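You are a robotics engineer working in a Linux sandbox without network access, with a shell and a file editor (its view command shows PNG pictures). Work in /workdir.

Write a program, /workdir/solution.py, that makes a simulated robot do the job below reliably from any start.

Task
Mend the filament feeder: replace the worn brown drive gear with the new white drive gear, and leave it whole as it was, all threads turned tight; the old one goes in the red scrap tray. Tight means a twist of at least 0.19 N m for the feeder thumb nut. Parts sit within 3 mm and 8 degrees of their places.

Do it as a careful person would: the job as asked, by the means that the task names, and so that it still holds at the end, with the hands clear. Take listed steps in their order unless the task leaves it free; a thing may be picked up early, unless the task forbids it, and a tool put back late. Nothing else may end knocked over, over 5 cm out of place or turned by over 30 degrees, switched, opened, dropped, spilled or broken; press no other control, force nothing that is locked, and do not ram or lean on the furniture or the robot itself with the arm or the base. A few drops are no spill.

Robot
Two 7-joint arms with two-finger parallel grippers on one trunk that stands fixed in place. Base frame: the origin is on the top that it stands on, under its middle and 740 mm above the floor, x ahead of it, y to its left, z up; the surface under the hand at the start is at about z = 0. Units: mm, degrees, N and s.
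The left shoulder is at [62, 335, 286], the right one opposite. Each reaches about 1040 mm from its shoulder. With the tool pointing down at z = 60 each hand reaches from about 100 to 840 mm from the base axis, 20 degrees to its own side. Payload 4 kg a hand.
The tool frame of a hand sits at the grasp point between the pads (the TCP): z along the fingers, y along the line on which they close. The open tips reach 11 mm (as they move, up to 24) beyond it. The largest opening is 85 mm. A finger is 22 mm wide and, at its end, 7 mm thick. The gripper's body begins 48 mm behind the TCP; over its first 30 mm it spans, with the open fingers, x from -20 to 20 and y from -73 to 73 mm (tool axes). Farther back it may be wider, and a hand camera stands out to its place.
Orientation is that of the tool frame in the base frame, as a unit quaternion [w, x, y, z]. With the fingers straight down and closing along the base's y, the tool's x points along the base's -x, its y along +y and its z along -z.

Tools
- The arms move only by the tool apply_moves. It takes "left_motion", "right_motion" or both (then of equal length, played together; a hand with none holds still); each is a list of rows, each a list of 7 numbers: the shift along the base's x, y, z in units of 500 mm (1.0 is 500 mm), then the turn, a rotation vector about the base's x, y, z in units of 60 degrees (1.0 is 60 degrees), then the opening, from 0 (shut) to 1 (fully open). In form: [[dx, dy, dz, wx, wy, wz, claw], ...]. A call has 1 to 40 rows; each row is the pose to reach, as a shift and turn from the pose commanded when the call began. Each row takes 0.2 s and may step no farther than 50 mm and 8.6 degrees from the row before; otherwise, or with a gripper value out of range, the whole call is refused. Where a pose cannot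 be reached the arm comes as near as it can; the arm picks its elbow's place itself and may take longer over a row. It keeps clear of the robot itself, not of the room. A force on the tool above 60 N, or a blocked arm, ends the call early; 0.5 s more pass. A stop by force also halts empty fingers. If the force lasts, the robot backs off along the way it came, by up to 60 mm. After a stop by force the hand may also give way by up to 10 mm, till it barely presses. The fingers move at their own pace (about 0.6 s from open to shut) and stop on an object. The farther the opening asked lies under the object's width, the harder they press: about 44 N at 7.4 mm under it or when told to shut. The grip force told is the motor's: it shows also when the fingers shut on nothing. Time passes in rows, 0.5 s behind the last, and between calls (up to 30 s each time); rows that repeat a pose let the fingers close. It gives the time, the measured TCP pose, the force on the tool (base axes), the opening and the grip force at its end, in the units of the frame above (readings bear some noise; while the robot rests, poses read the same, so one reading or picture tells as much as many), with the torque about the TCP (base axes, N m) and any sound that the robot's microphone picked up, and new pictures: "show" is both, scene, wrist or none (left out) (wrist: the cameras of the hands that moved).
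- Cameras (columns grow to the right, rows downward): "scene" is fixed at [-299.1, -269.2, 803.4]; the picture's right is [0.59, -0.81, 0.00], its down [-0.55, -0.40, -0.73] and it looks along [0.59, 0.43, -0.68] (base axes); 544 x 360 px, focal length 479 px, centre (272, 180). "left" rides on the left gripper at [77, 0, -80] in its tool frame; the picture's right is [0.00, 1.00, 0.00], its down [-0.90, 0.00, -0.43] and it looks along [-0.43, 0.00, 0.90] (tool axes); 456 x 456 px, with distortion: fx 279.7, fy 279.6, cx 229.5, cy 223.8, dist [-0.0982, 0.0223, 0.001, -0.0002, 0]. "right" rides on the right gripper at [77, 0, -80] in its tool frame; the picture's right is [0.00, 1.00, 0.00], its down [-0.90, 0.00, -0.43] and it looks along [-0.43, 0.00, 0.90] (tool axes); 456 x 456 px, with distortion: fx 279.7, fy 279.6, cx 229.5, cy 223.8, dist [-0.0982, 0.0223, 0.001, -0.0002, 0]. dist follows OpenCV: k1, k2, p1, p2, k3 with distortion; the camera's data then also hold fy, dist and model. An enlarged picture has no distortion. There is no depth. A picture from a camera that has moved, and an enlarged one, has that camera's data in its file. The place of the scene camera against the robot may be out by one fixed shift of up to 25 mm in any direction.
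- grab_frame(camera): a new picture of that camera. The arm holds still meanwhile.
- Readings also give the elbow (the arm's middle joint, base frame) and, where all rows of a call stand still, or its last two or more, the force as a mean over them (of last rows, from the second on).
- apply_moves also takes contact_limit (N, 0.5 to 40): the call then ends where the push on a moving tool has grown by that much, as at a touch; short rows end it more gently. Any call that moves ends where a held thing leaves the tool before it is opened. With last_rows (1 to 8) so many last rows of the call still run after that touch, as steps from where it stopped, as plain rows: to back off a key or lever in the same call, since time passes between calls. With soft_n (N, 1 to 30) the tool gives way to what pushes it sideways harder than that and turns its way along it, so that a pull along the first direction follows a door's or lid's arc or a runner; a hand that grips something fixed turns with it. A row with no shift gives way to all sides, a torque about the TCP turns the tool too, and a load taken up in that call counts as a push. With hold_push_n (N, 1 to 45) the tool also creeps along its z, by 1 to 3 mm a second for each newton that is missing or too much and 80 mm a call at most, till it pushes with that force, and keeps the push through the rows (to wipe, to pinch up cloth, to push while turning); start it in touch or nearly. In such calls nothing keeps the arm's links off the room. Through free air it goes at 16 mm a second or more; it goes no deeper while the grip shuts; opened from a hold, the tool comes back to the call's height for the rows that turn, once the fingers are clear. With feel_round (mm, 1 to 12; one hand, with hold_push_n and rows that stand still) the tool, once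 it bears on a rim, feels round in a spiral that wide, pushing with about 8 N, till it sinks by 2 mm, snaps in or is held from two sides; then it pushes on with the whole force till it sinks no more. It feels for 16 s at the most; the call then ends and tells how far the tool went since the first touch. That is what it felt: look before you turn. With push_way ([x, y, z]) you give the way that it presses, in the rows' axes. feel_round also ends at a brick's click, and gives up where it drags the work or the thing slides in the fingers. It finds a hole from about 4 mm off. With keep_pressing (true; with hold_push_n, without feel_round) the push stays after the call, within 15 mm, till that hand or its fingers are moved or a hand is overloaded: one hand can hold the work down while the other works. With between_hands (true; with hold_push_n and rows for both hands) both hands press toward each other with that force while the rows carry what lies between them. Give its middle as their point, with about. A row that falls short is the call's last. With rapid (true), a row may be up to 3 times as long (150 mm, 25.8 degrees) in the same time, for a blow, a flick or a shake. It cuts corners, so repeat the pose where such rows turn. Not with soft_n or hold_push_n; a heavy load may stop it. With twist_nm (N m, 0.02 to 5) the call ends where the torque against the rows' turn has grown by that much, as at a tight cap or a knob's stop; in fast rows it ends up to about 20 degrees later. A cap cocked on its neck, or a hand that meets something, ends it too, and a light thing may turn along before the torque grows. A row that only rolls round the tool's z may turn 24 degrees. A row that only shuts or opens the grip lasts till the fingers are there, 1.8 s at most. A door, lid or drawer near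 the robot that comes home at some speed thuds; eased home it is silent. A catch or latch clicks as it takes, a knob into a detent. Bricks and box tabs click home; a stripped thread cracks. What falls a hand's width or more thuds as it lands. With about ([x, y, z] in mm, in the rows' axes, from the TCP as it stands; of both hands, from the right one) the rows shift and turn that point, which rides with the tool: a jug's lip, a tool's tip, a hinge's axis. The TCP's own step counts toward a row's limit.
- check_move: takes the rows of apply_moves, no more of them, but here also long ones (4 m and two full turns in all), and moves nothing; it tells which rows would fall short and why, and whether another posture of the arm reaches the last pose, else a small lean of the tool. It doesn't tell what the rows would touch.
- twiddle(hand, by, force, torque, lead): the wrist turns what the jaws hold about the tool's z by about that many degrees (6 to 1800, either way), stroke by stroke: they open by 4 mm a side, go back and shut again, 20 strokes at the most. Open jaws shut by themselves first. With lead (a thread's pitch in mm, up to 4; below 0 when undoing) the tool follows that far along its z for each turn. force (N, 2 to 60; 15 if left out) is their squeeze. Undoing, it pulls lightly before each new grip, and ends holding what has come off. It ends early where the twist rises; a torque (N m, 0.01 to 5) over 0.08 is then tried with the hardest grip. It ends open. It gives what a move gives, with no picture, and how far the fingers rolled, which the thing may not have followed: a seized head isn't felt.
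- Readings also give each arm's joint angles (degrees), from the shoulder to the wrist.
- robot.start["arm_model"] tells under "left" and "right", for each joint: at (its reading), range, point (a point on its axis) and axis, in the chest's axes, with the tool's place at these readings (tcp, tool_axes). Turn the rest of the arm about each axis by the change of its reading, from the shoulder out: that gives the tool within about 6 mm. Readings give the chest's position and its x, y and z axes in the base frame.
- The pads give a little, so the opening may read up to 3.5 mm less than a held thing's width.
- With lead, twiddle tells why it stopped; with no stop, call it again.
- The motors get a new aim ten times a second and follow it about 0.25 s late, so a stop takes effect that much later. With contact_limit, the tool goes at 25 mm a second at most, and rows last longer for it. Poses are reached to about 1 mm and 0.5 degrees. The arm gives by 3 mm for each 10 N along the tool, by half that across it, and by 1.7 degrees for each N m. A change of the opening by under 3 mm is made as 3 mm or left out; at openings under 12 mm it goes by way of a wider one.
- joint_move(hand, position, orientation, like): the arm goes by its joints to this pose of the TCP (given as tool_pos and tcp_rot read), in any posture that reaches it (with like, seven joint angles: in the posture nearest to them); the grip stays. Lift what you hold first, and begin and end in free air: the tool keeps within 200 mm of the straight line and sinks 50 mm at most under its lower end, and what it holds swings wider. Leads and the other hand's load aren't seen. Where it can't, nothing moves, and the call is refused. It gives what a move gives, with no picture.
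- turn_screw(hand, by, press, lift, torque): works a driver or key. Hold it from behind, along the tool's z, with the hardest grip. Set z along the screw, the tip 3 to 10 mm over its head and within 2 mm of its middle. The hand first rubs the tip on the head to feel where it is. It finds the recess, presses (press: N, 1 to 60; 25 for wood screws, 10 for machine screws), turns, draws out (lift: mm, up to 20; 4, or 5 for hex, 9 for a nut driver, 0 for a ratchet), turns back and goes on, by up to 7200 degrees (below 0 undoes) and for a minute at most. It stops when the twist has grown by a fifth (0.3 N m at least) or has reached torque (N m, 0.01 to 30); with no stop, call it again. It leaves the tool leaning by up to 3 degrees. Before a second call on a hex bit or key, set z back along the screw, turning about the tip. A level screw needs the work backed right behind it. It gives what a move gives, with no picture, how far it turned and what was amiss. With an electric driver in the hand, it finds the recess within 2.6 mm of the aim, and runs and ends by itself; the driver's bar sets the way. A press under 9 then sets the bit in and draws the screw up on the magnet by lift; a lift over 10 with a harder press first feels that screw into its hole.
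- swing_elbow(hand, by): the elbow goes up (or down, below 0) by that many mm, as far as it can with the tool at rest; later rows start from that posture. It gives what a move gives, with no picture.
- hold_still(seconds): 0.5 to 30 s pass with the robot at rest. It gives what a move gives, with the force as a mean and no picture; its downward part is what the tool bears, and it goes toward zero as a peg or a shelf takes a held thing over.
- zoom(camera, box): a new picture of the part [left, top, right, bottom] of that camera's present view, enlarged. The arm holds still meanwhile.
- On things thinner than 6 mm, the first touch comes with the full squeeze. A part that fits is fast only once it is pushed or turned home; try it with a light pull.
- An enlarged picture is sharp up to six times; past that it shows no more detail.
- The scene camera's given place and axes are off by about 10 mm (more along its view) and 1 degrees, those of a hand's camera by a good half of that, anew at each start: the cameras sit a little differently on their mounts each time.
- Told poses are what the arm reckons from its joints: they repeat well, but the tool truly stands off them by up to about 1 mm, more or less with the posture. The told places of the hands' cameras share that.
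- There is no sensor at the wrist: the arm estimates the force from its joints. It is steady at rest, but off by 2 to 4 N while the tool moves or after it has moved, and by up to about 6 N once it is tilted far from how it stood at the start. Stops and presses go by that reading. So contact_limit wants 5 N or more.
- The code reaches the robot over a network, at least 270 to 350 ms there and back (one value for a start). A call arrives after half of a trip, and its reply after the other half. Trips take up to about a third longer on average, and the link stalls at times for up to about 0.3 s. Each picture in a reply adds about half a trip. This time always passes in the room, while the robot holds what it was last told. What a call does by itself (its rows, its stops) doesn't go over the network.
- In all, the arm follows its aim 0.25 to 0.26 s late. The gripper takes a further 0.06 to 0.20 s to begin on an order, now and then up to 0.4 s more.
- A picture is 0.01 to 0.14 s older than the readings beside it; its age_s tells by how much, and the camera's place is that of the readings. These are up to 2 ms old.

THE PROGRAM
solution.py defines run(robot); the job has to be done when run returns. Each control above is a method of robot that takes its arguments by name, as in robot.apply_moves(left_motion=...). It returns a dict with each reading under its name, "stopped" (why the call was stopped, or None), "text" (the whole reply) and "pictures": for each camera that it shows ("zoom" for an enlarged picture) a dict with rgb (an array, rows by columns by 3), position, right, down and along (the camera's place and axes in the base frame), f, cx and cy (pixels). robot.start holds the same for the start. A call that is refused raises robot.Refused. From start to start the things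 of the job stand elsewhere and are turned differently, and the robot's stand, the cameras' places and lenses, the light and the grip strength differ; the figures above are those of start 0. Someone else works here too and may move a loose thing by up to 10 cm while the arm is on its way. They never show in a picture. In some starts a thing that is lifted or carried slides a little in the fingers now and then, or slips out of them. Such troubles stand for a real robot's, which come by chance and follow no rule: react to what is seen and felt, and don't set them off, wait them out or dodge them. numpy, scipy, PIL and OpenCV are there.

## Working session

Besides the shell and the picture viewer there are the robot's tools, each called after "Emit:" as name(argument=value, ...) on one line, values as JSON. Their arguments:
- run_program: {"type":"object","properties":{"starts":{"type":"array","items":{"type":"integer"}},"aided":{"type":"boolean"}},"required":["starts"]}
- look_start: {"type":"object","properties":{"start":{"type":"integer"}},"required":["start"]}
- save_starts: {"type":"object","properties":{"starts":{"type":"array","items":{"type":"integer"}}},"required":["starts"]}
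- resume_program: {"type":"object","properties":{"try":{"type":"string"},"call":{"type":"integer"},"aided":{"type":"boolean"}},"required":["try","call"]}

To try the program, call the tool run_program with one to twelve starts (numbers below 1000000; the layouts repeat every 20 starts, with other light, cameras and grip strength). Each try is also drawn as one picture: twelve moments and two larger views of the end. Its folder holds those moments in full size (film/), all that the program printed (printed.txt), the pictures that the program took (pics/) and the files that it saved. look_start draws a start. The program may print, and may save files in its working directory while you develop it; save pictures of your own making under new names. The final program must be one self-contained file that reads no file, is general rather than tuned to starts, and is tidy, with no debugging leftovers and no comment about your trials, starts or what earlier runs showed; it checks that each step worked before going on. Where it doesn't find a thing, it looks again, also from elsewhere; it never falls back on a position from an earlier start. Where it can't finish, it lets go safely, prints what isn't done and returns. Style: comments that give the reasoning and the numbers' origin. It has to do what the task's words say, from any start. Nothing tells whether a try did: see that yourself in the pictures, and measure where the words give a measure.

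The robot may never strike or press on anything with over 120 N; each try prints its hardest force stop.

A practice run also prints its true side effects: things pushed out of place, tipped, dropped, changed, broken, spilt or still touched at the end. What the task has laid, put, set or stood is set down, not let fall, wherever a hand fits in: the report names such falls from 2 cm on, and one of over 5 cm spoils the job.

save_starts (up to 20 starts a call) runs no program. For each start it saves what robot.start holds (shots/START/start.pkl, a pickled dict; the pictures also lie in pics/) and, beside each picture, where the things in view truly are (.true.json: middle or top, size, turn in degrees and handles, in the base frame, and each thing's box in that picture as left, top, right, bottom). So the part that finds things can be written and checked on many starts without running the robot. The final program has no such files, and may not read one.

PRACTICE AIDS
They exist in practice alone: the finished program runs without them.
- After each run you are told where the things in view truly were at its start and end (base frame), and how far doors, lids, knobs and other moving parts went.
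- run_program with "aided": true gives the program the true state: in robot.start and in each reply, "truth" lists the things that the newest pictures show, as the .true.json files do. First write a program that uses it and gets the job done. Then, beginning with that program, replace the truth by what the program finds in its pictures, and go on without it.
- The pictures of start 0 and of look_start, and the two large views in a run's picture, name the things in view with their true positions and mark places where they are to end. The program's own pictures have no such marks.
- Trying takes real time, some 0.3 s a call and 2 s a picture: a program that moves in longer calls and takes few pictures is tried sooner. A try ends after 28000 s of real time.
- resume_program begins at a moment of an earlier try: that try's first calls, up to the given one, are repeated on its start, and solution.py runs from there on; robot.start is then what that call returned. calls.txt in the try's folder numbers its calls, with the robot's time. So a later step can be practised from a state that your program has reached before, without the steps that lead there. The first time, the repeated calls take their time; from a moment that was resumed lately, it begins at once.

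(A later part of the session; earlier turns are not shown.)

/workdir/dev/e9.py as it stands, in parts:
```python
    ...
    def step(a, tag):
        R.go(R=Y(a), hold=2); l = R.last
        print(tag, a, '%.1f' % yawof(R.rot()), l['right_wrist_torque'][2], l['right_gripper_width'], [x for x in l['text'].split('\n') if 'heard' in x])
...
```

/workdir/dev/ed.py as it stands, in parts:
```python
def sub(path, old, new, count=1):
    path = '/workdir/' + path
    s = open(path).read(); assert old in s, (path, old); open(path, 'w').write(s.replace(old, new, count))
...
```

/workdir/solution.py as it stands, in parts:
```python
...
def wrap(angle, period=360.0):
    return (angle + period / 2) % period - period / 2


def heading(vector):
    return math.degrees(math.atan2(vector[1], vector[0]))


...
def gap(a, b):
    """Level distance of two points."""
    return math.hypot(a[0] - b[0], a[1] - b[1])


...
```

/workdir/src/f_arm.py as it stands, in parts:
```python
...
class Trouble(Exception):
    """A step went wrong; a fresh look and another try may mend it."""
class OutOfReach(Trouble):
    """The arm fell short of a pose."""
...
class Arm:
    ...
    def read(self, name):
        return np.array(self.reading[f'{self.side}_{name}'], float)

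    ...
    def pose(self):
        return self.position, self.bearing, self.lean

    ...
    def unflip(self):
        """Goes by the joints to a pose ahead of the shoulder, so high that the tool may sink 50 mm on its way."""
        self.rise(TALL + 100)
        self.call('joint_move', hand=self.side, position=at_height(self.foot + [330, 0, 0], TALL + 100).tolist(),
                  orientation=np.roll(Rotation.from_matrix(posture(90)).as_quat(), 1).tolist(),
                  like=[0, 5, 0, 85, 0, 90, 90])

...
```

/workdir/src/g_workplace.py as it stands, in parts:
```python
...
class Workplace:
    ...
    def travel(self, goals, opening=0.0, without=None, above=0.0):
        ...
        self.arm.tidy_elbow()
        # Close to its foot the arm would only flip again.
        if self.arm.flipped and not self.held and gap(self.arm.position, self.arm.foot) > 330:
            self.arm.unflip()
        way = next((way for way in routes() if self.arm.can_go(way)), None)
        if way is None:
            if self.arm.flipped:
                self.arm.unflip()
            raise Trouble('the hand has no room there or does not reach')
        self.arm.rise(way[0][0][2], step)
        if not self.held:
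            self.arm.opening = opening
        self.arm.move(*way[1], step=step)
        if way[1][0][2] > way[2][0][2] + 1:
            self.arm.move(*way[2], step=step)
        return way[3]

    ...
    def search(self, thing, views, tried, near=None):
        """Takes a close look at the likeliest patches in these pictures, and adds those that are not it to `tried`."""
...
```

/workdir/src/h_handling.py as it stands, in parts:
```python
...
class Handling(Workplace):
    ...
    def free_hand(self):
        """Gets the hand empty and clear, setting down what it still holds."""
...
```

View /workdir/runs/039_start41616/film.png

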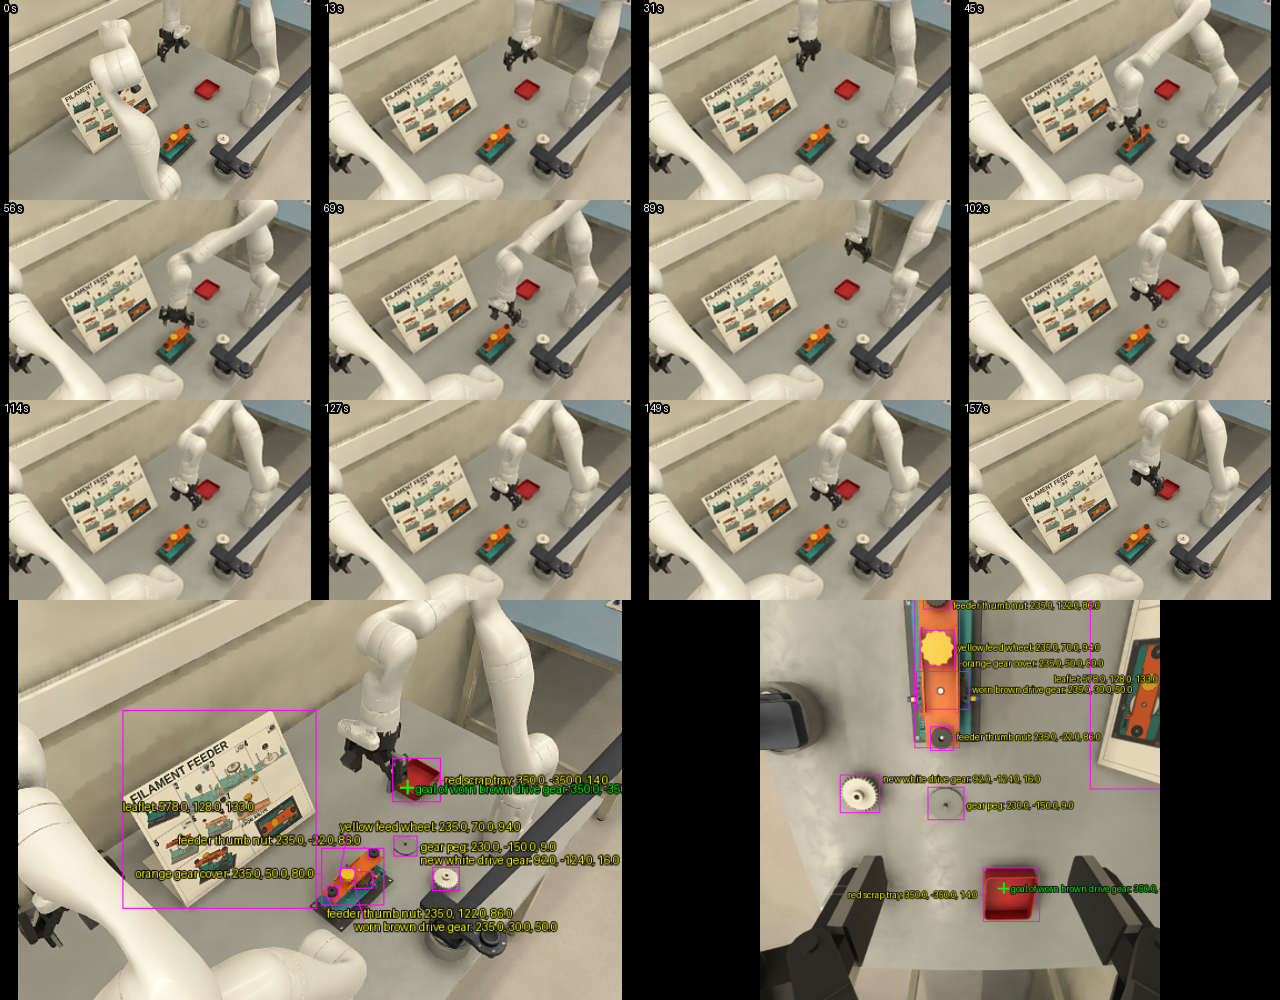

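```bash
cd /workdir && sed -n 1,205p src/f_arm.py
```

```text
# ---------------------------------------------------------------------------
# The arm and its camera
# ---------------------------------------------------------------------------

class Trouble(Exception):
    """A step went wrong; a fresh look and another try may mend it."""


class OutOfReach(Trouble):
    """The arm fell short of a pose."""


WIDEST = 85.0
# Rows take 0.2 s: steps in mm a row.
FREE_STEP, CARRY_STEP, SLOW_STEP = 45.0, 28.0, 4.0
# The force reading is off by up to 4 N in motion, so a touch is told from 6.5 N.
TOUCH = 6.5


def posture(bearing, lean=0.0):
    """The tool's axes, fingers down: the camera toward `bearing`, the wrist leaning that way by `lean`."""
    return turn('z', bearing - 180) @ turn('y', -lean) @ np.diag([-1.0, 1.0, -1.0])


def finger_reach(opening):
    """How far the tips stand beyond the TCP; measured by touching the table."""
    return float(np.interp(opening, [32, 40, 60, WIDEST], [24, 23, 19.5, 11]))


def hand_points(opening):
    """Points on the hand's underside, in tool axes."""
    half, tips = opening / 2, finger_reach(opening)

    def slab(x_low, x_high, y_low, y_high, z):
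        xs = np.linspace(x_low, x_high, 2 + int((x_high - x_low) / 5))
        ys = np.linspace(y_low, y_high, 2 + int((y_high - y_low) / 5))
        return lattice(xs, np.r_[ys, -ys], [z])

    return np.vstack([
        slab(-11, 11, half, half + 8, tips), slab(-12, 12, half, half + 16, tips - 12),  # fingers
        slab(-16, 16, half, half + 32, tips - 35), slab(-20, 20, 0, min(half + 48, 73), -36),  # their links
        slab(-60, 45, 0, 40, -75), slab(45, 110, 0, 20, -66),  # body and camera
        *(ring(58, z).points for z in (-130, -200, -280))])  # wrist


class Arm:
    """One arm, steered by position, bearing and lean from its measured pose."""

    def __init__(self, robot, side):
        self.robot, self.side, self.reading = robot, side, robot.start
        self.foot = np.add(robot.start['chest position'], robot.start['arm_model'][side]['point'][0])
        self.opening = WIDEST
        self.heard = ''

    def read(self, name):
        return np.array(self.reading[f'{self.side}_{name}'], float)

    @property
    def position(self):
        return self.read('tool_pos')

    @property
    def rotation(self):
        return Rotation.from_quat(np.roll(self.read('tcp_rot'), -1)).as_matrix()

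    @property
    def width(self):
        return float(self.read('gripper_width'))

    @property
    def bearing(self):
        """Counted on past a full turn as the wrist is: joint 7 is about the bearing less the arm's heading."""
        wrist = heading(self.position - self.foot) + self.read('joint angles')[6]
        return wrist + wrap(heading(self.rotation[:, 1]) + 90 - wrist)

    @property
    def lean(self):
        local = posture(self.bearing).T @ self.rotation[:, 2]
        return -math.degrees(math.atan2(local[0], local[2]))

    def unwound(self, bearing, position):
        """This bearing within the wrist's range at `position`, or None near the range's ends (175)."""
        ahead = heading(position - self.foot)
        return ahead + wrap(bearing - ahead) if abs(wrap(bearing - ahead)) < 165 else None

    def call(self, control, **arguments):
        try:
            self.reading = getattr(self.robot, control)(**arguments)
        except self.robot.Refused as refusal:
            raise Trouble(refusal) from refusal
        self.heard += ' '.join(line for line in self.reading['text'].splitlines() if line.startswith('heard'))
        return self.reading

    def rows(self, poses):
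        """Rows for a list of (position, bearing, lean)."""
        rows = []
        for position, bearing, lean in poses:
            turned = to_vector(posture(bearing, lean) @ self.rotation.T)
            if abs(turned[2] - (bearing - self.bearing)) > 180:
                # Past half a turn the shortest rotation vector points the wrong way round.
                turned *= 1 - 360 / np.linalg.norm(turned)
            rows.append([*map(float, (position - self.position) / 500), *map(float, turned / 60), self.opening / WIDEST])
        return rows

    @staticmethod
    def between(start, end, step, turn_step):
        """Poses from after `start` up to `end`."""
        count = math.ceil(max(np.linalg.norm(end[0] - start[0]) / step, 1e-3,
                              math.hypot(end[1] - start[1], end[2] - start[2]) / turn_step))
        return [tuple(a + (b - a) * k / count for a, b in zip(start, end)) for k in range(1, count + 1)]

    @property
    def pose(self):
        return self.position, self.bearing, self.lean

    def play(self, rows, **options):
        """Runs rows; tells whether a touch that was asked for ended them."""
        # A hand that was pushed out of its posture gets back into it by steps of under 8.6 degrees.
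        count = math.ceil(60 * np.linalg.norm(rows[0][3:6]) / 8.5)
        rows = ([[value * k / count for value in rows[0][:6]] + rows[0][6:] for k in range(1, count)] + rows)[:40]
        stopped = self.call('apply_moves', **{f'{self.side}_motion': rows}, **options)['stopped']
        if stopped and 'as much as was asked' not in stopped:
            raise Trouble(stopped)
        return bool(stopped)

    def move(self, position, bearing=None, lean=None, step=FREE_STEP, tolerance=1.5):
        """Goes straight to a pose.

        After a push the commanded pose lies deeper than the measured one, and an
        unreachable pose is missed silently, so the move is repeated until it holds.
        """
        goal = (np.asarray(position, float), self.bearing if bearing is None else bearing,
                self.lean if lean is None else lean)
        arrivals = 0
        while arrivals < 3:
            poses = self.between(self.pose, goal, step, 7.5)
            # A row's turn is a rotation vector, so a call stays under half a turn.
            count = 20 if abs(goal[1] - self.bearing) > 150 else 40
            before = self.pose
            self.play(self.rows(poses[:count]))
            stuck = np.linalg.norm(self.position - before[0]) < 5 and abs(self.bearing - before[1]) < 5
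            arrivals += len(poses) <= count or stuck
            miss = np.linalg.norm(self.position - goal[0])
            twist = np.linalg.norm(to_vector(posture(*goal[1:]) @ self.rotation.T))
            if miss <= tolerance and twist <= tolerance:
                return
        if max(miss, twist) > max(tolerance, 2.0):
            raise OutOfReach(f'the {self.side} hand stays {miss:.0f} mm and {twist:.0f} degrees short of its aim')

    def rise(self, z, step=FREE_STEP):
        """Goes up to a height; straight up as far as the arm's reach allows."""
        try:
            if z > self.position[2] + 1:
                self.move(at_height(self.position, z), step=step)
        except OutOfReach:
            # Low down it is a lean that ends the reach. Higher up, over all but the leaflet, the hand may also
            # come in to between 300 and 520 mm from the arm's foot, where it reaches every height.
            span = gap(self.position, self.foot)
            share = np.clip(span, 300, 520) / span if self.position[2] > 150 else 1.0
            self.move(at_height(self.foot + share * (self.position - self.foot), z), lean=0.0, step=step)

    def feel(self, position, bearing=None, lean=None, limit=TOUCH, step=3.0):
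        """Goes slowly toward a pose until something is touched; tells whether it was."""
        goal = (position, self.bearing if bearing is None else bearing, self.lean if lean is None else lean)
        step = max(step, np.linalg.norm(position - self.position) / 39)
        return self.play(self.rows(self.between(self.pose, goal, step, 2.0)), contact_limit=limit)

    def nudge(self, shift):
        """Shifts the commanded pose, so that the pull on something that holds adds up from call to call."""
        self.play([[*map(float, shift / 500), 0.0, 0.0, 0.0, self.opening / WIDEST]] * 2)

    def push(self, force, seconds):
        self.play([[0.0] * 6 + [self.opening / WIDEST]] * round(5 * seconds), hold_push_n=force)

    def set_fingers(self, opening):
        self.opening = opening
        self.play([[0.0] * 6 + [opening / WIDEST]] * 2)

    def tidy_elbow(self):
        """Brings the elbow back up once it has wandered aside (joint 3), before a joint runs into its end."""
        # With joints 1 and 3 each half a turn on, the arm stands the same.
        if abs(wrap(self.read('joint angles')[2], 180)) > 50:
            self.call('swing_elbow', hand=self.side, by=200)

    @property
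    def flipped(self):
        """Whether the shoulder or the wrist has gone over to its mirror posture, in which the joints' ends lie ahead."""
        joints = self.read('joint angles')
        return abs(joints[2]) > 100 or (abs(joints[4]) > 90 and joints[5] < 0)

    def unflip(self):
        """Goes by the joints to a pose ahead of the shoulder, so high that the tool may sink 50 mm on its way."""
        self.rise(TALL + 100)
        self.call('joint_move', hand=self.side, position=at_height(self.foot + [330, 0, 0], TALL + 100).tolist(),
                  orientation=np.roll(Rotation.from_matrix(posture(90)).as_quat(), 1).tolist(),
                  like=[0, 5, 0, 85, 0, 90, 90])

    def can_go(self, waypoints):
        """Whether the arm follows these poses from where it is."""
        poses = [self.pose]
        for waypoint in waypoints:
            poses += self.between(poses[-1], waypoint, 150, 45)
        return 'every row is in reach' in self.robot.check_move(**{f'{self.side}_motion': self.rows(poses[1:])})['text']
```

```bash
cd /workdir && cat > /tmp/t4.py <<'EOF'
import re,glob,numpy as np,collections
rows=[]
for f in sorted(glob.glob('runs/0[2-3]*/log.txt')):
    if int(f[5:8])<25: continue
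    for l in open(f):
        m=re.search(r'= travel \(\[(.*?)\].*J \[(.*?)\]',l)
        if m:
            p=np.array(eval(m[1])); j=np.array(eval(m[2]))
            h=np.degrees(np.arctan2(p[1]+335,p[0]-62)); 
            rows.append((f[5:-8],l.split()[1],(j[0]-h+180)%360-180,np.hypot(p[1]+335,p[0]-62),*j))
A=np.array([r[2:] for r in rows]); print(len(A))
d=abs(A[:,0]); j3=abs(A[:,4])
print('rows |J1-heading|, cols |J3|'); e=[0,30,45,60,70,80,90,100,120,181]
print(e); print(np.histogram2d(d,j3,[e,e])[0].astype(int))
for r in rows:
    if abs(r[2])>70: print(r[0],r[1],np.round(r[2:]).astype(int).tolist())
EOF
python3 /tmp/t4.py | head -90; grep -l unflip runs/0[23]*/log.txt | wc -l; grep -h "unflip\|joint_move" runs/0[23]*/log.txt | cut -c1-150 | head -20; grep -n "flipped\|unflip" src/*.py
```

```text
5627
rows |J1-heading|, cols |J3|
[0, 30, 45, 60, 70, 80, 90, 100, 120, 181]
[[4469  546   93    5    0    2    1    0    0]
 [   7   77  137   29    5    1    3    0    0]
 [   1    7   10   21   21   11    6    4    0]
 [   0    0    6    4    9    0    1    2    0]
 [   0    0    1    5    0    2    0    0    0]
 [   0    0    1    3    1    0    0    0    0]
 [   0    0    0    1    0    0    0    0    0]
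 [   0    0    0    0    5    0    1    1    0]
 [   0    0    0    0    1    1    0    1  125]]
025_start145 c281 [-70, 210, -96, 25, -87, 138, 36, 46, 72]
025_start145 c290 [-112, 197, -73, -12, -97, 141, -18, 39, 80]
025_start145 c295 [-152, 252, -99, -28, -135, 140, -47, 27, 94]
025_start145 c307 [-163, 374, -84, -24, -151, 115, -16, 45, 31]
025_start145 c317 [-159, 372, -80, -21, -147, 113, -15, 50, 31]
025_start145 c322 [-161, 367, -112, -26, -150, 117, -20, 42, 65]
025_start145 c327 [-166, 429, -110, -40, -154, 109, -27, 38, 62]
025_start145 c338 [-163, 373, -84, -26, -151, 116, -19, 42, 34]
025_start145 c354 [-161, 372, -82, -21, -150, 113, -14, 50, 30]
025_start145 c359 [-170, 372, -91, -24, -161, 117, -12, 41, 27]
025_start145 c366 [-169, 372, -90, -25, -160, 117, -14, 40, 30]
025_start145 c373 [-162, 372, -83, -21, -151, 113, -13, 50, 29]
025_start145 c378 [-179, 372, -100, -19, -172, 113, -4, 48, 20]
025_start145 c383 [-170, 372, -91, -25, -161, 117, -13, 40, 28]
025_start145 c390 [-170, 372, -91, -25, -160, 117, -14, 40, 30]
025_start145 c398 [-161, 372, -82, -21, -150, 113, -13, 50, 29]
025_start145 c403 [-166, 531, -96, -40, -150, 81, -20, 66, 38]
025_start145 c408 [-169, 564, -97, -52, -153, 80, -26, 54, 40]
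025_start145 c419 [-160, 393, -81, -27, -147, 112, -20, 47, 34]
025_start145 c429 [-160, 392, -81, -23, -148, 110, -16, 51, 31]
025_start145 c434 [-158, 304, -106, -19, -145, 128, -18, 38, 63]
025_start145 c439 [-157, 354, -99, -12, -147, 106, -7, 64, 44]
025_start145 c443 [-141, 367, -79, -18, -125, 104, -15, 67, -71]
025_start145 c447 [-162, 307, -110, -19, -151, 127, -14, 38, 59]
025_start145 c452 [-163, 303, -93, -10, -154, 123, -6, 48, 32]
025_start145 c457 [-163, 302, -92, -10, -155, 123, -6, 48, 31]
025_start145 c463 [-160, 291, -76, -4, -153, 120, -2, 57, 44]
025_start145 c468 [-147, 362, -89, -12, -135, 99, -9, 73, 46]
025_start145 c473 [-152, 369, -92, -32, -135, 118, -34, 43, -53]
025_start145 c479 [-172, 377, -114, -28, -164, 117, -12, 37, 168]
025_start145 c484 [-157, 368, -98, -36, -142, 120, -38, 36, 97]
025_start145 c496 [-163, 367, -104, -35, -150, 121, -33, 32, 68]
025_start145 c506 [-159, 304, -107, -19, -147, 127, -17, 38, 62]
025_start145 c511 [-158, 353, -100, -11, -148, 107, -7, 64, 44]
025_start145 c515 [-144, 367, -82, -17, -128, 104, -14, 66, -71]
025_start145 c519 [-162, 305, -111, -18, -152, 127, -14, 38, 60]
025_start145 c524 [-158, 303, -88, -10, -149, 123, -7, 48, 33]
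025_start145 c529 [-159, 302, -88, -11, -150, 123, -7, 48, 34]
025_start145 c535 [-160, 289, -76, -4, -153, 120, -2, 57, 44]
025_start145 c541 [-147, 361, -89, -12, -134, 99, -9, 73, 46]
025_start145 c546 [-143, 367, -83, -38, -121, 118, -44, 50, -42]
025_start145 c552 [-172, 376, -114, -28, -163, 117, -12, 37, 169]
025_start145 c557 [-154, 368, -95, -39, -137, 120, -45, 38, 78]
025_start145 c568 [-160, 323, -83, -20, -148, 124, -17, 39, 36]
025_start145 c575 [-166, 369, -107, -34, -155, 121, -29, 30, 63]
025_start145 c585 [-159, 305, -107, -19, -147, 127, -17, 38, 62]
025_start145 c590 [-158, 354, -100, -11, -147, 106, -7, 64, 44]
025_start145 c594 [-143, 367, -81, -17, -127, 104, -15, 66, -71]
025_start145 c598 [-163, 307, -111, -18, -152, 127, -14, 37, 59]
025_start145 c603 [-158, 300, -88, -10, -150, 123, -7, 48, 33]
025_start145 c608 [-159, 301, -89, -10, -150, 123, -7, 48, 34]
025_start145 c614 [-160, 293, -76, -4, -153, 120, -2, 56, 44]
025_start145 c619 [-147, 362, -89, -12, -135, 99, -9, 74, 46]
025_start145 c624 [-142, 369, -82, -39, -120, 118, -45, 50, -41]
025_start145 c630 [-172, 377, -114, -28, -163, 117, -13, 37, 169]
025_start145 c635 [-157, 369, -98, -36, -142, 120, -37, 37, 99]
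025_start145 c647 [-162, 367, -103, -35, -149, 121, -34, 32, 69]
025_start145 c657 [-158, 305, -106, -19, -146, 127, -17, 38, 62]
025_start145 c662 [-157, 354, -99, -12, -146, 106, -7, 64, 45]
025_start145 c666 [-142, 367, -80, -17, -125, 104, -16, 66, -71]
025_start145 c670 [-162, 307, -110, -19, -151, 127, -15, 38, 60]
025_start145 c675 [-168, 301, -98, -10, -161, 123, -4, 48, 30]
025_start145 c680 [-168, 300, -98, -10, -161, 124, -4, 48, 30]
025_start145 c686 [-162, 287, -78, -3, -155, 120, -1, 57, 43]
025_start145 c691 [-149, 362, -91, -11, -137, 99, -8, 73, 46]
025_start145 c696 [-143, 369, -83, -38, -121, 118, -44, 50, -42]
025_start145 c702 [-172, 377, -114, -28, -164, 117, -12, 36, 168]
025_start145 c707 [-154, 368, -95, -39, -137, 121, -45, 38, 79]
025_start145 c718 [-160, 323, -83, -20, -148, 125, -17, 39, 36]
025_start145 c774 [-151, 321, -74, -16, -139, 121, -14, 47, 34]
025_start145 c779 [-164, 472, -87, -36, -150, 97, -22, 53, 36]
025_start145 c784 [-164, 530, -86, -35, -147, 72, -18, 78, 28]
025_start145 c788 [-157, 551, -77, -43, -125, 67, -34, 85, -84]
025_start145 c792 [-165, 474, -88, -36, -151, 97, -21, 53, 35]
025_start145 c803 [-169, 565, -84, -38, -150, 53, -18, 93, 18]
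025_start145 c825 [-160, 379, -78, -16, -149, 106, -10, 61, 112]
025_start145 c830 [-159, 540, -81, -38, -131, 64, -28, 89, 33]
025_start145 c835 [-159, 551, -80, -51, -135, 81, -38, 64, -80]
0
src/f_arm.py:188:    def flipped(self):
src/f_arm.py:193:    def unflip(self):
src/g_workplace.py:114:        if self.arm.flipped and not self.held and gap(self.arm.position, self.arm.foot) > 330:
src/g_workplace.py:115:            self.arm.unflip()
src/g_workplace.py:118:            if self.arm.flipped:
src/g_workplace.py:119:                self.arm.unflip()
src/g_workplace.py:148:        if self.arm.flipped:
src/g_workplace.py:149:            self.arm.unflip()Exception ignored on flushing sys.stdout:
BrokenPipeError: [Errno 32] Broken pipe
```

```bash
cd /workdir && python3 /tmp/t4.py | tail -n +13 | grep -v "^025_start145"; grep -l joint_move runs/0[23]*/calls.txt; grep -A4 -B8 "c074" runs/039_start41616/log.txt | cut -c1-330 | head -40;  grep "c08[0-9]" runs/039_start41616/log.txt | cut -c1-330; sed -n 74,92p runs/039_start41616/calls.txt | tr '\n' ';'
```

```text
025_start165 c285 [-74, 196, -92, -7, -65, 136, -9, 47, 124]
025_start165 c290 [-111, 194, -71, -30, -79, 141, -38, 52, 110]
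025_start165 c295 [-152, 252, -99, -28, -136, 140, -47, 27, 93]
025_start165 c308 [-163, 373, -84, -24, -151, 115, -16, 45, 31]
025_start165 c318 [-162, 372, -83, -20, -151, 113, -13, 50, 29]
025_start165 c323 [-163, 359, -112, -25, -151, 118, -18, 41, 63]
025_start165 c328 [-166, 423, -109, -39, -155, 110, -27, 37, 61]
025_start165 c339 [-161, 373, -82, -27, -148, 116, -21, 42, 37]
025_start165 c350 [-159, 372, -80, -21, -147, 113, -15, 50, 31]
025_start165 c355 [-166, 372, -87, -25, -156, 117, -16, 41, 32]
025_start165 c362 [-171, 372, -92, -25, -163, 117, -11, 40, 27]
025_start165 c369 [-161, 372, -82, -21, -149, 113, -14, 50, 30]
025_start165 c374 [-165, 529, -95, -40, -150, 81, -20, 65, 38]
025_start165 c379 [-168, 564, -96, -52, -152, 80, -26, 55, 41]
025_start165 c390 [-160, 392, -81, -26, -148, 112, -19, 46, 34]
025_start165 c400 [-160, 392, -81, -23, -148, 109, -15, 52, 31]
025_start165 c405 [-157, 297, -104, -18, -146, 128, -17, 38, 60]
025_start165 c410 [-169, 364, -108, -34, -159, 122, -24, 29, 58]
025_start165 c421 [-161, 323, -84, -20, -150, 125, -16, 39, 34]
025_start165 c462 [-149, 321, -72, -17, -136, 121, -16, 48, 35]
025_start165 c467 [-165, 471, -88, -36, -151, 97, -21, 54, 35]
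025_start165 c472 [-165, 530, -87, -34, -148, 73, -18, 77, 28]
025_start165 c476 [-157, 553, -77, -43, -126, 67, -34, 85, -85]
025_start165 c480 [-165, 472, -88, -35, -152, 97, -20, 53, 33]
025_start165 c509 [-168, 559, -82, -38, -147, 54, -19, 93, 18]
025_start165 c514 [-158, 342, -80, -11, -148, 112, -7, 59, 115]
025_start165 c519 [-161, 538, -82, -37, -135, 64, -25, 88, 32]
025_start165 c524 [-160, 552, -80, -51, -136, 81, -37, 64, -80]
025_start165 c530 [-167, 549, -89, -46, -151, 82, -24, 58, 124]
025_start165 c536 [-161, 548, -82, -54, -139, 83, -38, 58, 42]
025_start165 c547 [-163, 464, -82, -35, -148, 99, -22, 52, 32]
025_start165 c583 [-162, 463, -81, -31, -148, 96, -19, 58, 29]
025_start165 c588 [-161, 378, -101, -26, -148, 114, -19, 45, 53]
025_start165 c593 [-167, 447, -102, -41, -154, 106, -26, 40, 52]
025_start165 c604 [-164, 414, -84, -28, -152, 108, -17, 49, 31]
025_start165 c614 [-164, 412, -84, -25, -152, 106, -14, 53, 28]
025_start165 c619 [-170, 412, -90, -26, -161, 108, -11, 47, 24]
025_start165 c627 [-165, 412, -85, -25, -154, 106, -14, 52, 28]
027_start131 c725 [-89, 418, -37, 100, -67, 136, -32, -21, 142]
027_start131 c909 [-76, 476, -30, 84, -60, 125, 28, -6, 72]
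027_start132 c293 [-89, 372, -45, 85, -53, 135, 62, -5, 51]
027_start132 c934 [-104, 191, -94, 14, -111, 135, 17, 51, -58]
027_start132 c939 [-135, 210, -125, -26, -112, 144, -46, 35, -98]
027_start133 c299 [-78, 475, -41, 91, -67, 116, 41, 13, 66]
027_start135 c626 [-84, 428, -22, 103, -65, 143, -10, -40, 119]
027_start136 c070 [113, 294, 102, -42, 77, 120, 42, 76, 48]
027_start138 c749 [73, 210, 94, 11, 87, 142, 162, -39, -84]
028_start166 c167 [-86, 427, -35, 95, -62, 134, -17, -16, 126]
028_start173 c2036 [-95, 364, -50, 91, -62, 138, -58, -9, 169]
028_start176 c101 [121, 329, 115, -48, 86, 119, 50, 74, 100]
028_start184 c073 [117, 296, 105, -50, 72, 121, 47, 83, 41]
029_start185 c277 [-77, 199, -95, -6, -68, 136, -8, 46, 122]
029_start185 c282 [-110, 196, -71, -30, -78, 141, -38, 52, 110]
029_start185 c287 [-152, 250, -99, -28, -136, 140, -46, 26, 93]
029_start185 c298 [-145, 371, -66, -30, -125, 115, -32, 51, 48]
029_start196 c076 [122, 315, 112, -57, 70, 118, 52, 91, 64]
030_start202 c568 [-72, 453, -53, 84, -60, 102, 5, 38, 106]
030_start202 c957 [-70, 444, -55, 83, -58, 100, 2, 41, 110]
030_start204 c063 [-86, 171, 13, -9, -74, 145, -14, 38, -46]
039_start41616 c071 [115, 295, 104, -46, 75, 120, 45, 80, 44]
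runs/029_start185/calls.txt
runs/029_start196/calls.txt
runs/030_start202/calls.txt
runs/030_start203/calls.txt
runs/030_start204/calls.txt
runs/030_start207/calls.txt
runs/031_start305/calls.txt
   77.1 c066     check: right hand would fall short: row 2, 3 (row 2: joint 4 at its end (1 is at the shoulder); short by 101.0 mm and 27.0 degrees; another posture of the arm reaches 
   77.1 c067     check: right hand would fall short: row 2, 3 (row 2: joint 4 at its end (1 is at the shoulder); short by 83.0 mm and 32.0 degrees; another posture of the arm reaches t
   77.1 c068     check: right hand would fall short: row 2, 3 (row 2: joint 4 at its end (1 is at the shoulder); short by 97.0 mm and 32.0 degrees; another posture of the arm reaches t
   84.8 c071     = travel ([351.63, -392.16, 218.1] 89.99 0.00) J [104.0, -46.0, 75.0, 120.0, 45.0, 80.0, 44.0]
   86.2 c073     = accept True scrap tray m0.65 mid [351.08, -349.67, 14.0] R(h-90.0 t0.0) TRUE [([350.0, -350.0, 14.0], -90.0, 0)]
   86.2 c073 STEP 1
   86.2 c073 take_off feed wheel
   86.2 c073   locate feed wheel
   89.4 c074     swing_elbow [351.2, -392.0, 217.7] [98.8, -13.7, 102.1, 120.9, 16.4, 57.1, 84.6]
   89.4 c075     check: right hand would fall short: row 4, 5, 6, 7 (row 4: joint 1 at its end (1 is at the shoulder); short by 11.0 mm and 0.0 degrees; another posture of the arm reac
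   89.4 c076     check: right hand would fall short: row 4, 5, 6, 7 (row 4: joint 1 at its end (1 is at the shoulder); short by 10.0 mm and 1.0 degrees; another posture of the arm reac
   89.4 c077     check: right hand would fall short: row 4, 5, 6, 7 (row 4: joint 1 at its end (1 is at the shoulder); short by 11.0 mm and 1.0 degrees; another posture of the arm reac
   89.4 c078     check: right hand would fall short: row 4, 5, 6, 7 (row 4: joint 1 at its end (1 is at the shoulder); short by 10.0 mm and 1.0 degrees; another posture of the arm reac
   89.4 c080     check: right hand would fall short: row 4, 5, 6, 7 (row 4: joint 1 at its end (1 is at the shoulder); short by 10.0 mm and 2.0 degrees; another posture of the arm reac
   89.4 c081     check: right hand would fall short: row 4, 5, 6, 7 (row 4: joint 1 at its end (1 is at the shoulder); short by 11.0 mm and 2.0 degrees; another posture of the arm reac
   89.4 c082     check: right hand would fall short: row 4, 5, 6, 7 (row 4: joint 1 at its end (1 is at the shoulder); short by 10.0 mm and 2.0 degrees; another posture of the arm reac
   89.4 c083     check: right hand would fall short: row 4, 5, 6, 7 (row 4: joint 1 at its end (1 is at the shoulder); short by 10.0 mm and 3.0 degrees; another posture of the arm reac
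   89.4 c084     check: right hand would fall short: row 4, 5, 6, 7 (row 4: joint 1 at its end (1 is at the shoulder); short by 11.0 mm and 3.0 degrees; another posture of the arm reac
   89.4 c085     check: right hand would fall short: row 5, 6, 7, 8 (row 5: joint 1 at its end (1 is at the shoulder); short by 34.0 mm and 12.0 degrees; another posture of the arm rea
   99.1 c089     TROUBLE the right hand stays 117 mm and 1 degrees short of its aim
   99.1 c089 free_hand
   99.1 c089 take_off feed wheel
   99.1 c089   locate feed wheel
74 89.4 s swing_elbow;75 89.7 s check_move;76 90.0 s check_move;77 90.4 s check_move;78 90.7 s check_move;79 91.0 s check_move;80 91.3 s check_move;81 91.6 s check_move;82 91.9 s check_move;83 92.3 s check_move;84 92.6 s check_move;85 92.9 s check_move;86 93.2 s check_move;87 97.0 s apply_moves;88 98.1 s apply_moves;89 99.1 s apply_moves;90 100.3 s swing_elbow;91 100.6 s check_move;92 100.9 s check_move;
```

```bash
cd /workdir && cat src/i_job.py; grep -n "OutOfReach" src/*.py
```

```text
# ---------------------------------------------------------------------------
# The job
# ---------------------------------------------------------------------------

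PITCH = 1.0  # of the M6 studs
# The twist reading scatters by 0.1 N m and a nut keeps some 0.03 N m less than the
# wrist felt, so 0.45 N m is safely over the 0.19 asked for; the thread bears 0.65.
SNUG, TIGHT = 0.3, 0.45
# A look from above gives a mounted part's height to about 2.5 mm. One that has hung
# up on teeth, a stud or a shaft's end is 6 mm high and more.
HIGH = 4.5


class Job(Handling):

    def __init__(self, robot):
        super().__init__(robot)
        gear_shaft = Post(-20, 78)
        self.wheel = Part('feed wheel', WHEEL, 'yellow', Post(20, 98), rest=85, seat=84, width=32, tips=6)
        self.nuts = [Part(f'thumb nut by the {end}', NUT, 'black', Post(station, 86), rest=85.5, seat=79, width=24.5, tips=4)
                     for end, station in (('wheel', 72), ('gear', -72))]
        self.cover = Part('gear cover', COVER, 'orange', Post(0, 98), rest=74, seat=74, width=40, tips=1.5)
        self.bearing = Part('thrust bearing', BEARING, 'dark red', gear_shaft, rest=75.5, seat=66, width=22, tips=1.5)
        self.old_gear, self.new_gear = (
            Part(f'{colour} drive gear', GEAR, colour, gear_shaft, rest=34, seat=34, width=19, tips=24)
            for colour in ('brown', 'white'))
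        self.tray = Thing('scrap tray', TRAY, 'red')
        self.things = [self.wheel, *self.nuts, self.cover, self.bearing, self.old_gear, self.new_gear, self.tray]

    def steps(self):
        """The leaflet's order: strip the feeder from the top down, and build it up again."""
        kept = [self.wheel, *self.nuts, self.cover, self.bearing]
        return ([('find the feeder, the new gear and the tray', self.get_ready, ())]
                + [(f'take off the {part.name}', self.take_off, (part,)) for part in kept]
                + [('put the old gear in the tray', self.scrap, ())]
                + [(f'fit the {part.name}', self.put_on, (part,)) for part in [self.new_gear, *reversed(kept)]]
                + [('see that the old gear is still in the tray', self.scrap, ())])

    def get_ready(self):
        # The idle hand waits high up and out to its side.
        self.other_arm.rise(400)
        self.other_arm.move(at_height(self.other_arm.foot + [270, 230, 0], 400))
        views = self.find_feeder()
        for part in (self.wheel, *self.nuts, self.cover, self.bearing, self.old_gear):
            part.post.place = self.on_feeder(part.post.station, 0)
            part.position, part.rotation = at_height(part.post.place, part.seat), turn('z', self.feeder_heading)
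            part.mounted = True
        for thing in (self.new_gear, self.tray):
            if not self.search(thing, views, []):
                self.locate(thing)

    # ----- Taking apart -----

    def unscrew(self, nut):
        """Turns the gripped nut off its stud, about six turns, and ends holding it."""
        self.held = None
        for _ in range(10):
            if 'still held' in self.arm.twiddle(by=-1800, force=15, lead=-PITCH):
                # The hand has followed the nut up, so it sits as it was gripped.
                self.held = nut
                return
            self.follow_nut(nut)
        raise Trouble(f'the {nut.name} does not come off')

    def follow_nut(self, nut):
        """Sees how far a nut has gone and sets the open fingers round it again, as they may have slipped."""
        self.arm.set_fingers(nut.width + 20)
        if not self.see_mounted(nut, approach=False):
            raise Trouble(f'the {nut.name} is not on its stud')
        self.arm.move(nut.position + (nut.tips + finger_reach(nut.width)) * UP, lean=0, step=SLOW_STEP, tolerance=0.7)

    def ease_bearing(self):
        """Pushes the bearing up its shaft with the old gear, until it lies loose on the shaft's end.

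        Its fit takes up to 25 N, all that the pads hold on steel; on the gear's teeth they hold twice that.
        """
        gear, bearing, across = self.old_gear, self.bearing, 2 * self.old_gear.shape.radius
        # The tips go no lower than the teeth, 14 mm over the gear's foot: filament fittings lie below.
        teeth = gear.position + (14 + finger_reach(across)) * UP
        self.travel([(teeth, self.feeder_heading + turned, 0.0) for turned in (0, 180)], WIDEST, without=gear, above=25)
        self.lower(teeth, 'the fingers met something before they were round the old gear')
        self.arm.set_fingers(0)
        if abs(self.arm.width - across) > 3.5:
            raise Trouble('the fingers did not get the old gear')
        loose = bearing.post.top - 0.5
        # The arm gives by 1 mm for each 2 N or so; 1.5 mm at a time, it pulls 45 N at the most.
        for _ in range(22):
            if self.arm.position[2] - teeth[2] > loose - bearing.seat:
                break
            self.arm.nudge(1.5 * UP)
        self.arm.move(teeth, step=2)
        self.arm.set_fingers(WIDEST)
        if not self.see_mounted(bearing) or bearing.position[2] < loose - 3:
            raise Trouble('the bearing does not come loose')
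        bearing.position[2] = loose

    def take_off(self, part):
        self.stand_up(part)
        # One that has slipped out of the fingers may lie on the feeder.
        if part.position[2] > 0:
            if part is self.bearing and part.mounted and part.position[2] < part.rest - 1:
                self.ease_bearing()
            self.reach_round(part)
            self.grip(part)
            if part.shape is NUT and part.mounted:
                self.unscrew(part)
            self.lift()
            self.put_aside()

    def is_scrapped(self):
        gear, tray = self.old_gear, self.tray
        self.locate(gear)
        if gear.mounted:
            return False
        self.locate(tray)
        # Between the tray's walls the gear's middle has 26 by 16 mm of play each way; the pictures add 4.
        along, across, _ = abs((gear.middle - tray.position) @ tray.rotation)
        return along < 30 and across < 20 and gear.bulk()[:, 2].min() < TRAY_FLOOR + 5

    def scrap(self):
        gear = self.old_gear
        if self.is_scrapped():
            return
        if gear.tipped:
            self.stand_up(gear)
        self.pick_up(gear)
        self.locate(self.tray)
        # Close to the arm's foot the hand only gets down with the wrist leaning outward.
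        floor = at_height(self.tray.position, TRAY_FLOOR)
        inward = heading(self.arm.foot - floor)
        self.set_down((floor, bearing, -tipped * math.cos(math.radians(bearing - inward)))
                      for tipped in (0, 9, 18) for bearing in self.bearings())
        if not self.is_scrapped():
            raise Trouble('the old gear is not in the tray')

    # ----- Putting together -----

    def check_square(self, part):
        """The hand makes up for a swing and for some sliding, but a nut has to turn about the tool's own axis."""
        lean, offset = (3, 2.5) if part.shape is NUT else (20, 15)
        if abs(self.hold_lean) > lean or abs(self.hold_position[0]) > offset:
            raise Trouble(f'the {part.name} sits askew in the fingers')

    def slide_on(self, part):
        """Lowers the held part onto its post until a light push takes it no farther."""
        post, rest = part.post, at_height(part.post.place, part.rest)
        first = self.feeder_heading if post.bearing is None else post.bearing
        bearings = [first, first + 180] if part.shape.boxes else self.bearings(first)
        self.check_square(part)
        _, bearing, _ = self.travel([self.carrying_pose(rest, bearing) for bearing in bearings],
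                                    above=post.top - part.rest + 12)
        if not self.measure_hold():
            raise Trouble(f'the {part.name} has slid too far in the fingers')
        self.check_square(part)
        # The shafts' chamfers take up about 1 mm. If it sits on a shaft's end all the same, it is
        # tried a little to each side; if it stops lower down, on teeth or studs, a little turned.
        asides = [radius * turn('z', angle)[:, 0] for radius in (1.0, 2.0) for angle in range(0, 360, 60)]
        turns = [0.6, -0.6, 1.2, -1.2] if part.shape.boxes else [4, -4, 8, -8]
        aside, turned, foot = np.zeros(3), 0.0, post.top
        # The height is felt to about 1.5 mm; a part with a long way down is allowed twice that.
        down = part.rest + (3 if post.top - part.rest > 6 else 1.5)
        if part is self.bearing:
            # It may stop on the chamfer, from where pressing takes it on; tried aside, it would tip in the fingers.
            down = post.top + 1
        while True:
            self.arm.move(*self.carrying_pose(at_height(rest, foot + 2.5) + aside, bearing + turned),
                          step=SLOW_STEP, tolerance=0.4)
            # The second, firmer push lets a chamfer draw the hand over.
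            for limit, step in ((TOUCH, 3), (14, 1.5)):
                self.arm.feel(self.carrying_pose(rest + aside - 10 * UP, bearing)[0], limit=limit, step=step)
                foot = self.held_pose()[0][2]
                if foot < down and (part is not self.bearing or limit > TOUCH):
                    part.mounted = True
                    return
            if foot < post.top - 3 and turns:
                turned = turns.pop(0)
            elif asides and foot >= post.top - 3:
                aside = asides.pop(0)
            else:
                raise Trouble(f'the {part.name} does not go on')

    def press(self, part, force):
        """Presses on a part with the fingertips, which straddle the shaft, and feels how high it then is."""
        reach = part.shape.height + finger_reach(0)
        over = at_height(part.position, max(part.position[2] + reach, part.post.top + finger_reach(0)) + 1)
        self.travel([(over, bearing, 0.0) for bearing in self.bearings()], 13, without=part, above=10)
        self.arm.feel(at_height(over, part.seat + reach - 3))
        self.arm.push(force, 2.4)
        part.position[2] = self.arm.position[2] - reach
        self.arm.rise(over[2] + 10, 10)

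    def press_home(self, part):
        """Push fits take 5 to 45 N. The wheel goes its last millimetre with a snap."""
        for force in (30, 45, 45):
            self.press(part, force)
            high = part.position[2] - part.seat
            # Touch tells the height to about 0.7 mm.
            if high < 1.5 and (force == 45 or ('snap' in self.arm.heard if part is self.wheel else high < 0.5)):
                return
        raise Trouble(f'the {part.name} does not go home')

    def turn_nut(self, nut, **how):
        """Turns a nut on its stud and sees where it then is; tells whether the twist rose."""
        rose = 'rose' in self.arm.twiddle(**how)
        self.follow_nut(nut)
        return rose

    def screw_on(self, nut):
        """Runs a nut down until the twist rises with the nut on the cover, then tightens it."""
        rounds_down = jams = 0
        for _ in range(10):
            rose = self.turn_nut(nut, by=900, force=15, lead=PITCH, torque=SNUG)
            # It has 6 mm to go, and the picture gives its height to about 1.5 mm.
            if nut.position[2] < nut.seat + 2.5:
                rounds_down += 1
                # Fingers too weak for the twist asked slip instead. The hardest grip slips at 0.35 N m
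                # and more, so five turns after the nut was seen down it is tight even without a stop.
                surely = rounds_down > 2
                if rose or surely:
                    # A single stop may come early, by the reading's scatter, so it is tightened twice.
                    stops = [self.turn_nut(nut, by=90, force=60, lead=PITCH, torque=TIGHT) for _ in range(2)]
                    if any(stops) or surely:
                        return
            elif rose:
                jams += 1
                if jams % 2 == 0:
                    # Stiff for the second time and still high up: it has started askew and is backed off.
                    self.turn_nut(nut, by=-720, force=15, lead=-PITCH)
        raise Trouble(f'the {nut.name} does not tighten')

    def see_on_feeder(self, part):
        if not self.see_mounted(part):
            raise Trouble(f'the {part.name} is not on the feeder')

    def put_on(self, part):
        self.stand_up(part)
        self.arm.heard = ''
        pressed = part in (self.bearing, self.wheel)
        if not part.mounted or part.position[2] > part.rest + HIGH:
            self.pick_up(part)
            self.slide_on(part)
            if part.shape is NUT:
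                part.position, self.held = self.held_pose()[0], None
            else:
                self.let_go()
        elif part.shape is NUT:
            self.reach_round(part)
        if part.shape is NUT:
            self.screw_on(part)
        elif pressed:
            felt = part.position[2]
            self.see_on_feeder(part)
            if part.position[2] < felt - HIGH:
                # A push fit does not sink by itself; one that has tipped can look like that.
                part.mounted, part.dropped = False, True
                raise Trouble(f'the {part.name} has tipped on its shaft')
            self.press_home(part)
        self.see_on_feeder(part)
        if part.position[2] > part.seat + HIGH:
            raise Trouble(f'the {part.name} is not down on its seat')

    # ----- When a step goes wrong -----

    def carry_out(self, step, arguments):
        """Each step starts with a look, so after trouble it can simply be begun again."""
        reason = None
        for _ in range(8):
            try:
                if reason:
                    self.free_hand()
                return step(*arguments)
            except Trouble as trouble:
                reason = trouble
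        raise reason

    def withdraw(self):
        """Leaves the hand empty and clear of everything."""
        for _ in range(3):
            try:
                self.free_hand()
                return self.arm.rise(300)
            except Trouble as trouble:
                print(f'While withdrawing: {trouble}.')


def run(robot):
    job = Job(robot)
    steps = job.steps()
    for done, (_, step, arguments) in enumerate(steps):
        try:
            job.carry_out(step, arguments)
        except (Trouble, robot.Refused) as trouble:
            print(f'Stopped: {trouble}. Not done: ' + '; '.join(name for name, _, _ in steps[done:]) + '.')
            break
    else:
        print('The feeder is mended and the old gear is in the scrap tray.')
    job.withdraw()
src/f_arm.py:11:class OutOfReach(Trouble):
src/f_arm.py:150:            raise OutOfReach(f'the {self.side} hand stays {miss:.0f} mm and {twist:.0f} degrees short of its aim')
src/f_arm.py:157:        except OutOfReach:
```

```bash
cd /workdir && cat > /tmp/e.py <<'EOF'
exec(open('/workdir/dev/ed.py').read())
sub('src/f_arm.py', """        joints = self.read('joint angles')
        return abs(joints[2]) > 100 or (abs(joints[4]) > 90 and joints[5] < 0)
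""", """        joints = self.read('joint angles')
        # In the plain posture joint 1 points at the hand and joint 3 is near zero; in the mirror both are half a turn on.
        shoulder = max(abs(wrap(joints[0] - heading(self.position - self.foot))), abs(joints[2])) > 100
        return shoulder or (abs(joints[4]) > 90 and joints[5] < 0)
""")
sub('src/f_arm.py', '''"""The arm fell short of a pose."""''', '''"""The arm does not get to a pose."""''')
sub('src/g_workplace.py', "gap(self.arm.position, self.arm.foot) > 330:", "gap(self.arm.position, self.arm.foot) > 280:")
sub('src/g_workplace.py', "raise Trouble('the hand has no room there or does not reach')", "raise OutOfReach('the hand has no room there or does not reach')")
sub('src/i_job.py', """        reason = None
        for _ in range(8):
            try:
                if reason:
                    self.free_hand()
                return step(*arguments)
            except Trouble as trouble:
                reason = trouble
        raise reason
""", """        troubles = []
        for _ in range(8):
            try:
                if troubles:
                    self.free_hand()
                # Short of its aim twice running, the arm may have wound a joint up to its end.
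                if sum(isinstance(trouble, OutOfReach) for trouble in troubles[-2:]) == 2:
                    self.arm.unflip()
                return step(*arguments)
            except Trouble as trouble:
                troubles.append(trouble)
        raise troubles[-1]
""")
EOF
python3 /tmp/e.py; dev/build.sh; awk 'length>125' solution.py; cp solution.py dev/solution_final_v2.py; grep -n "def free_hand" -A32 src/h_handling.py
```

```text
1885 solution.py
248:    def free_hand(self):
249-        """Gets the hand empty and clear, setting down what it still holds."""
250-        part = self.held
251-        if part and self.has_slipped_out():
252-            part.position = at_height(self.held_pose()[0], 0)
253-            part.dropped, self.held = True, None
254-            part.mounted = gap(part.position, part.post.place) < 10
255-        elif part and part.mounted:
256-            self.let_go()
257-        elif part:
258-            self.arm.rise(self.arm.position[2] + 20, SLOW_STEP)
259-            self.put_aside()
260-        elif self.arm.opening < self.arm.width - 3:
261-            self.arm.set_fingers(min(self.arm.width + 15, WIDEST))
262-        self.arm.rise(min(self.arm.position[2] + 30, 170), 10)
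```

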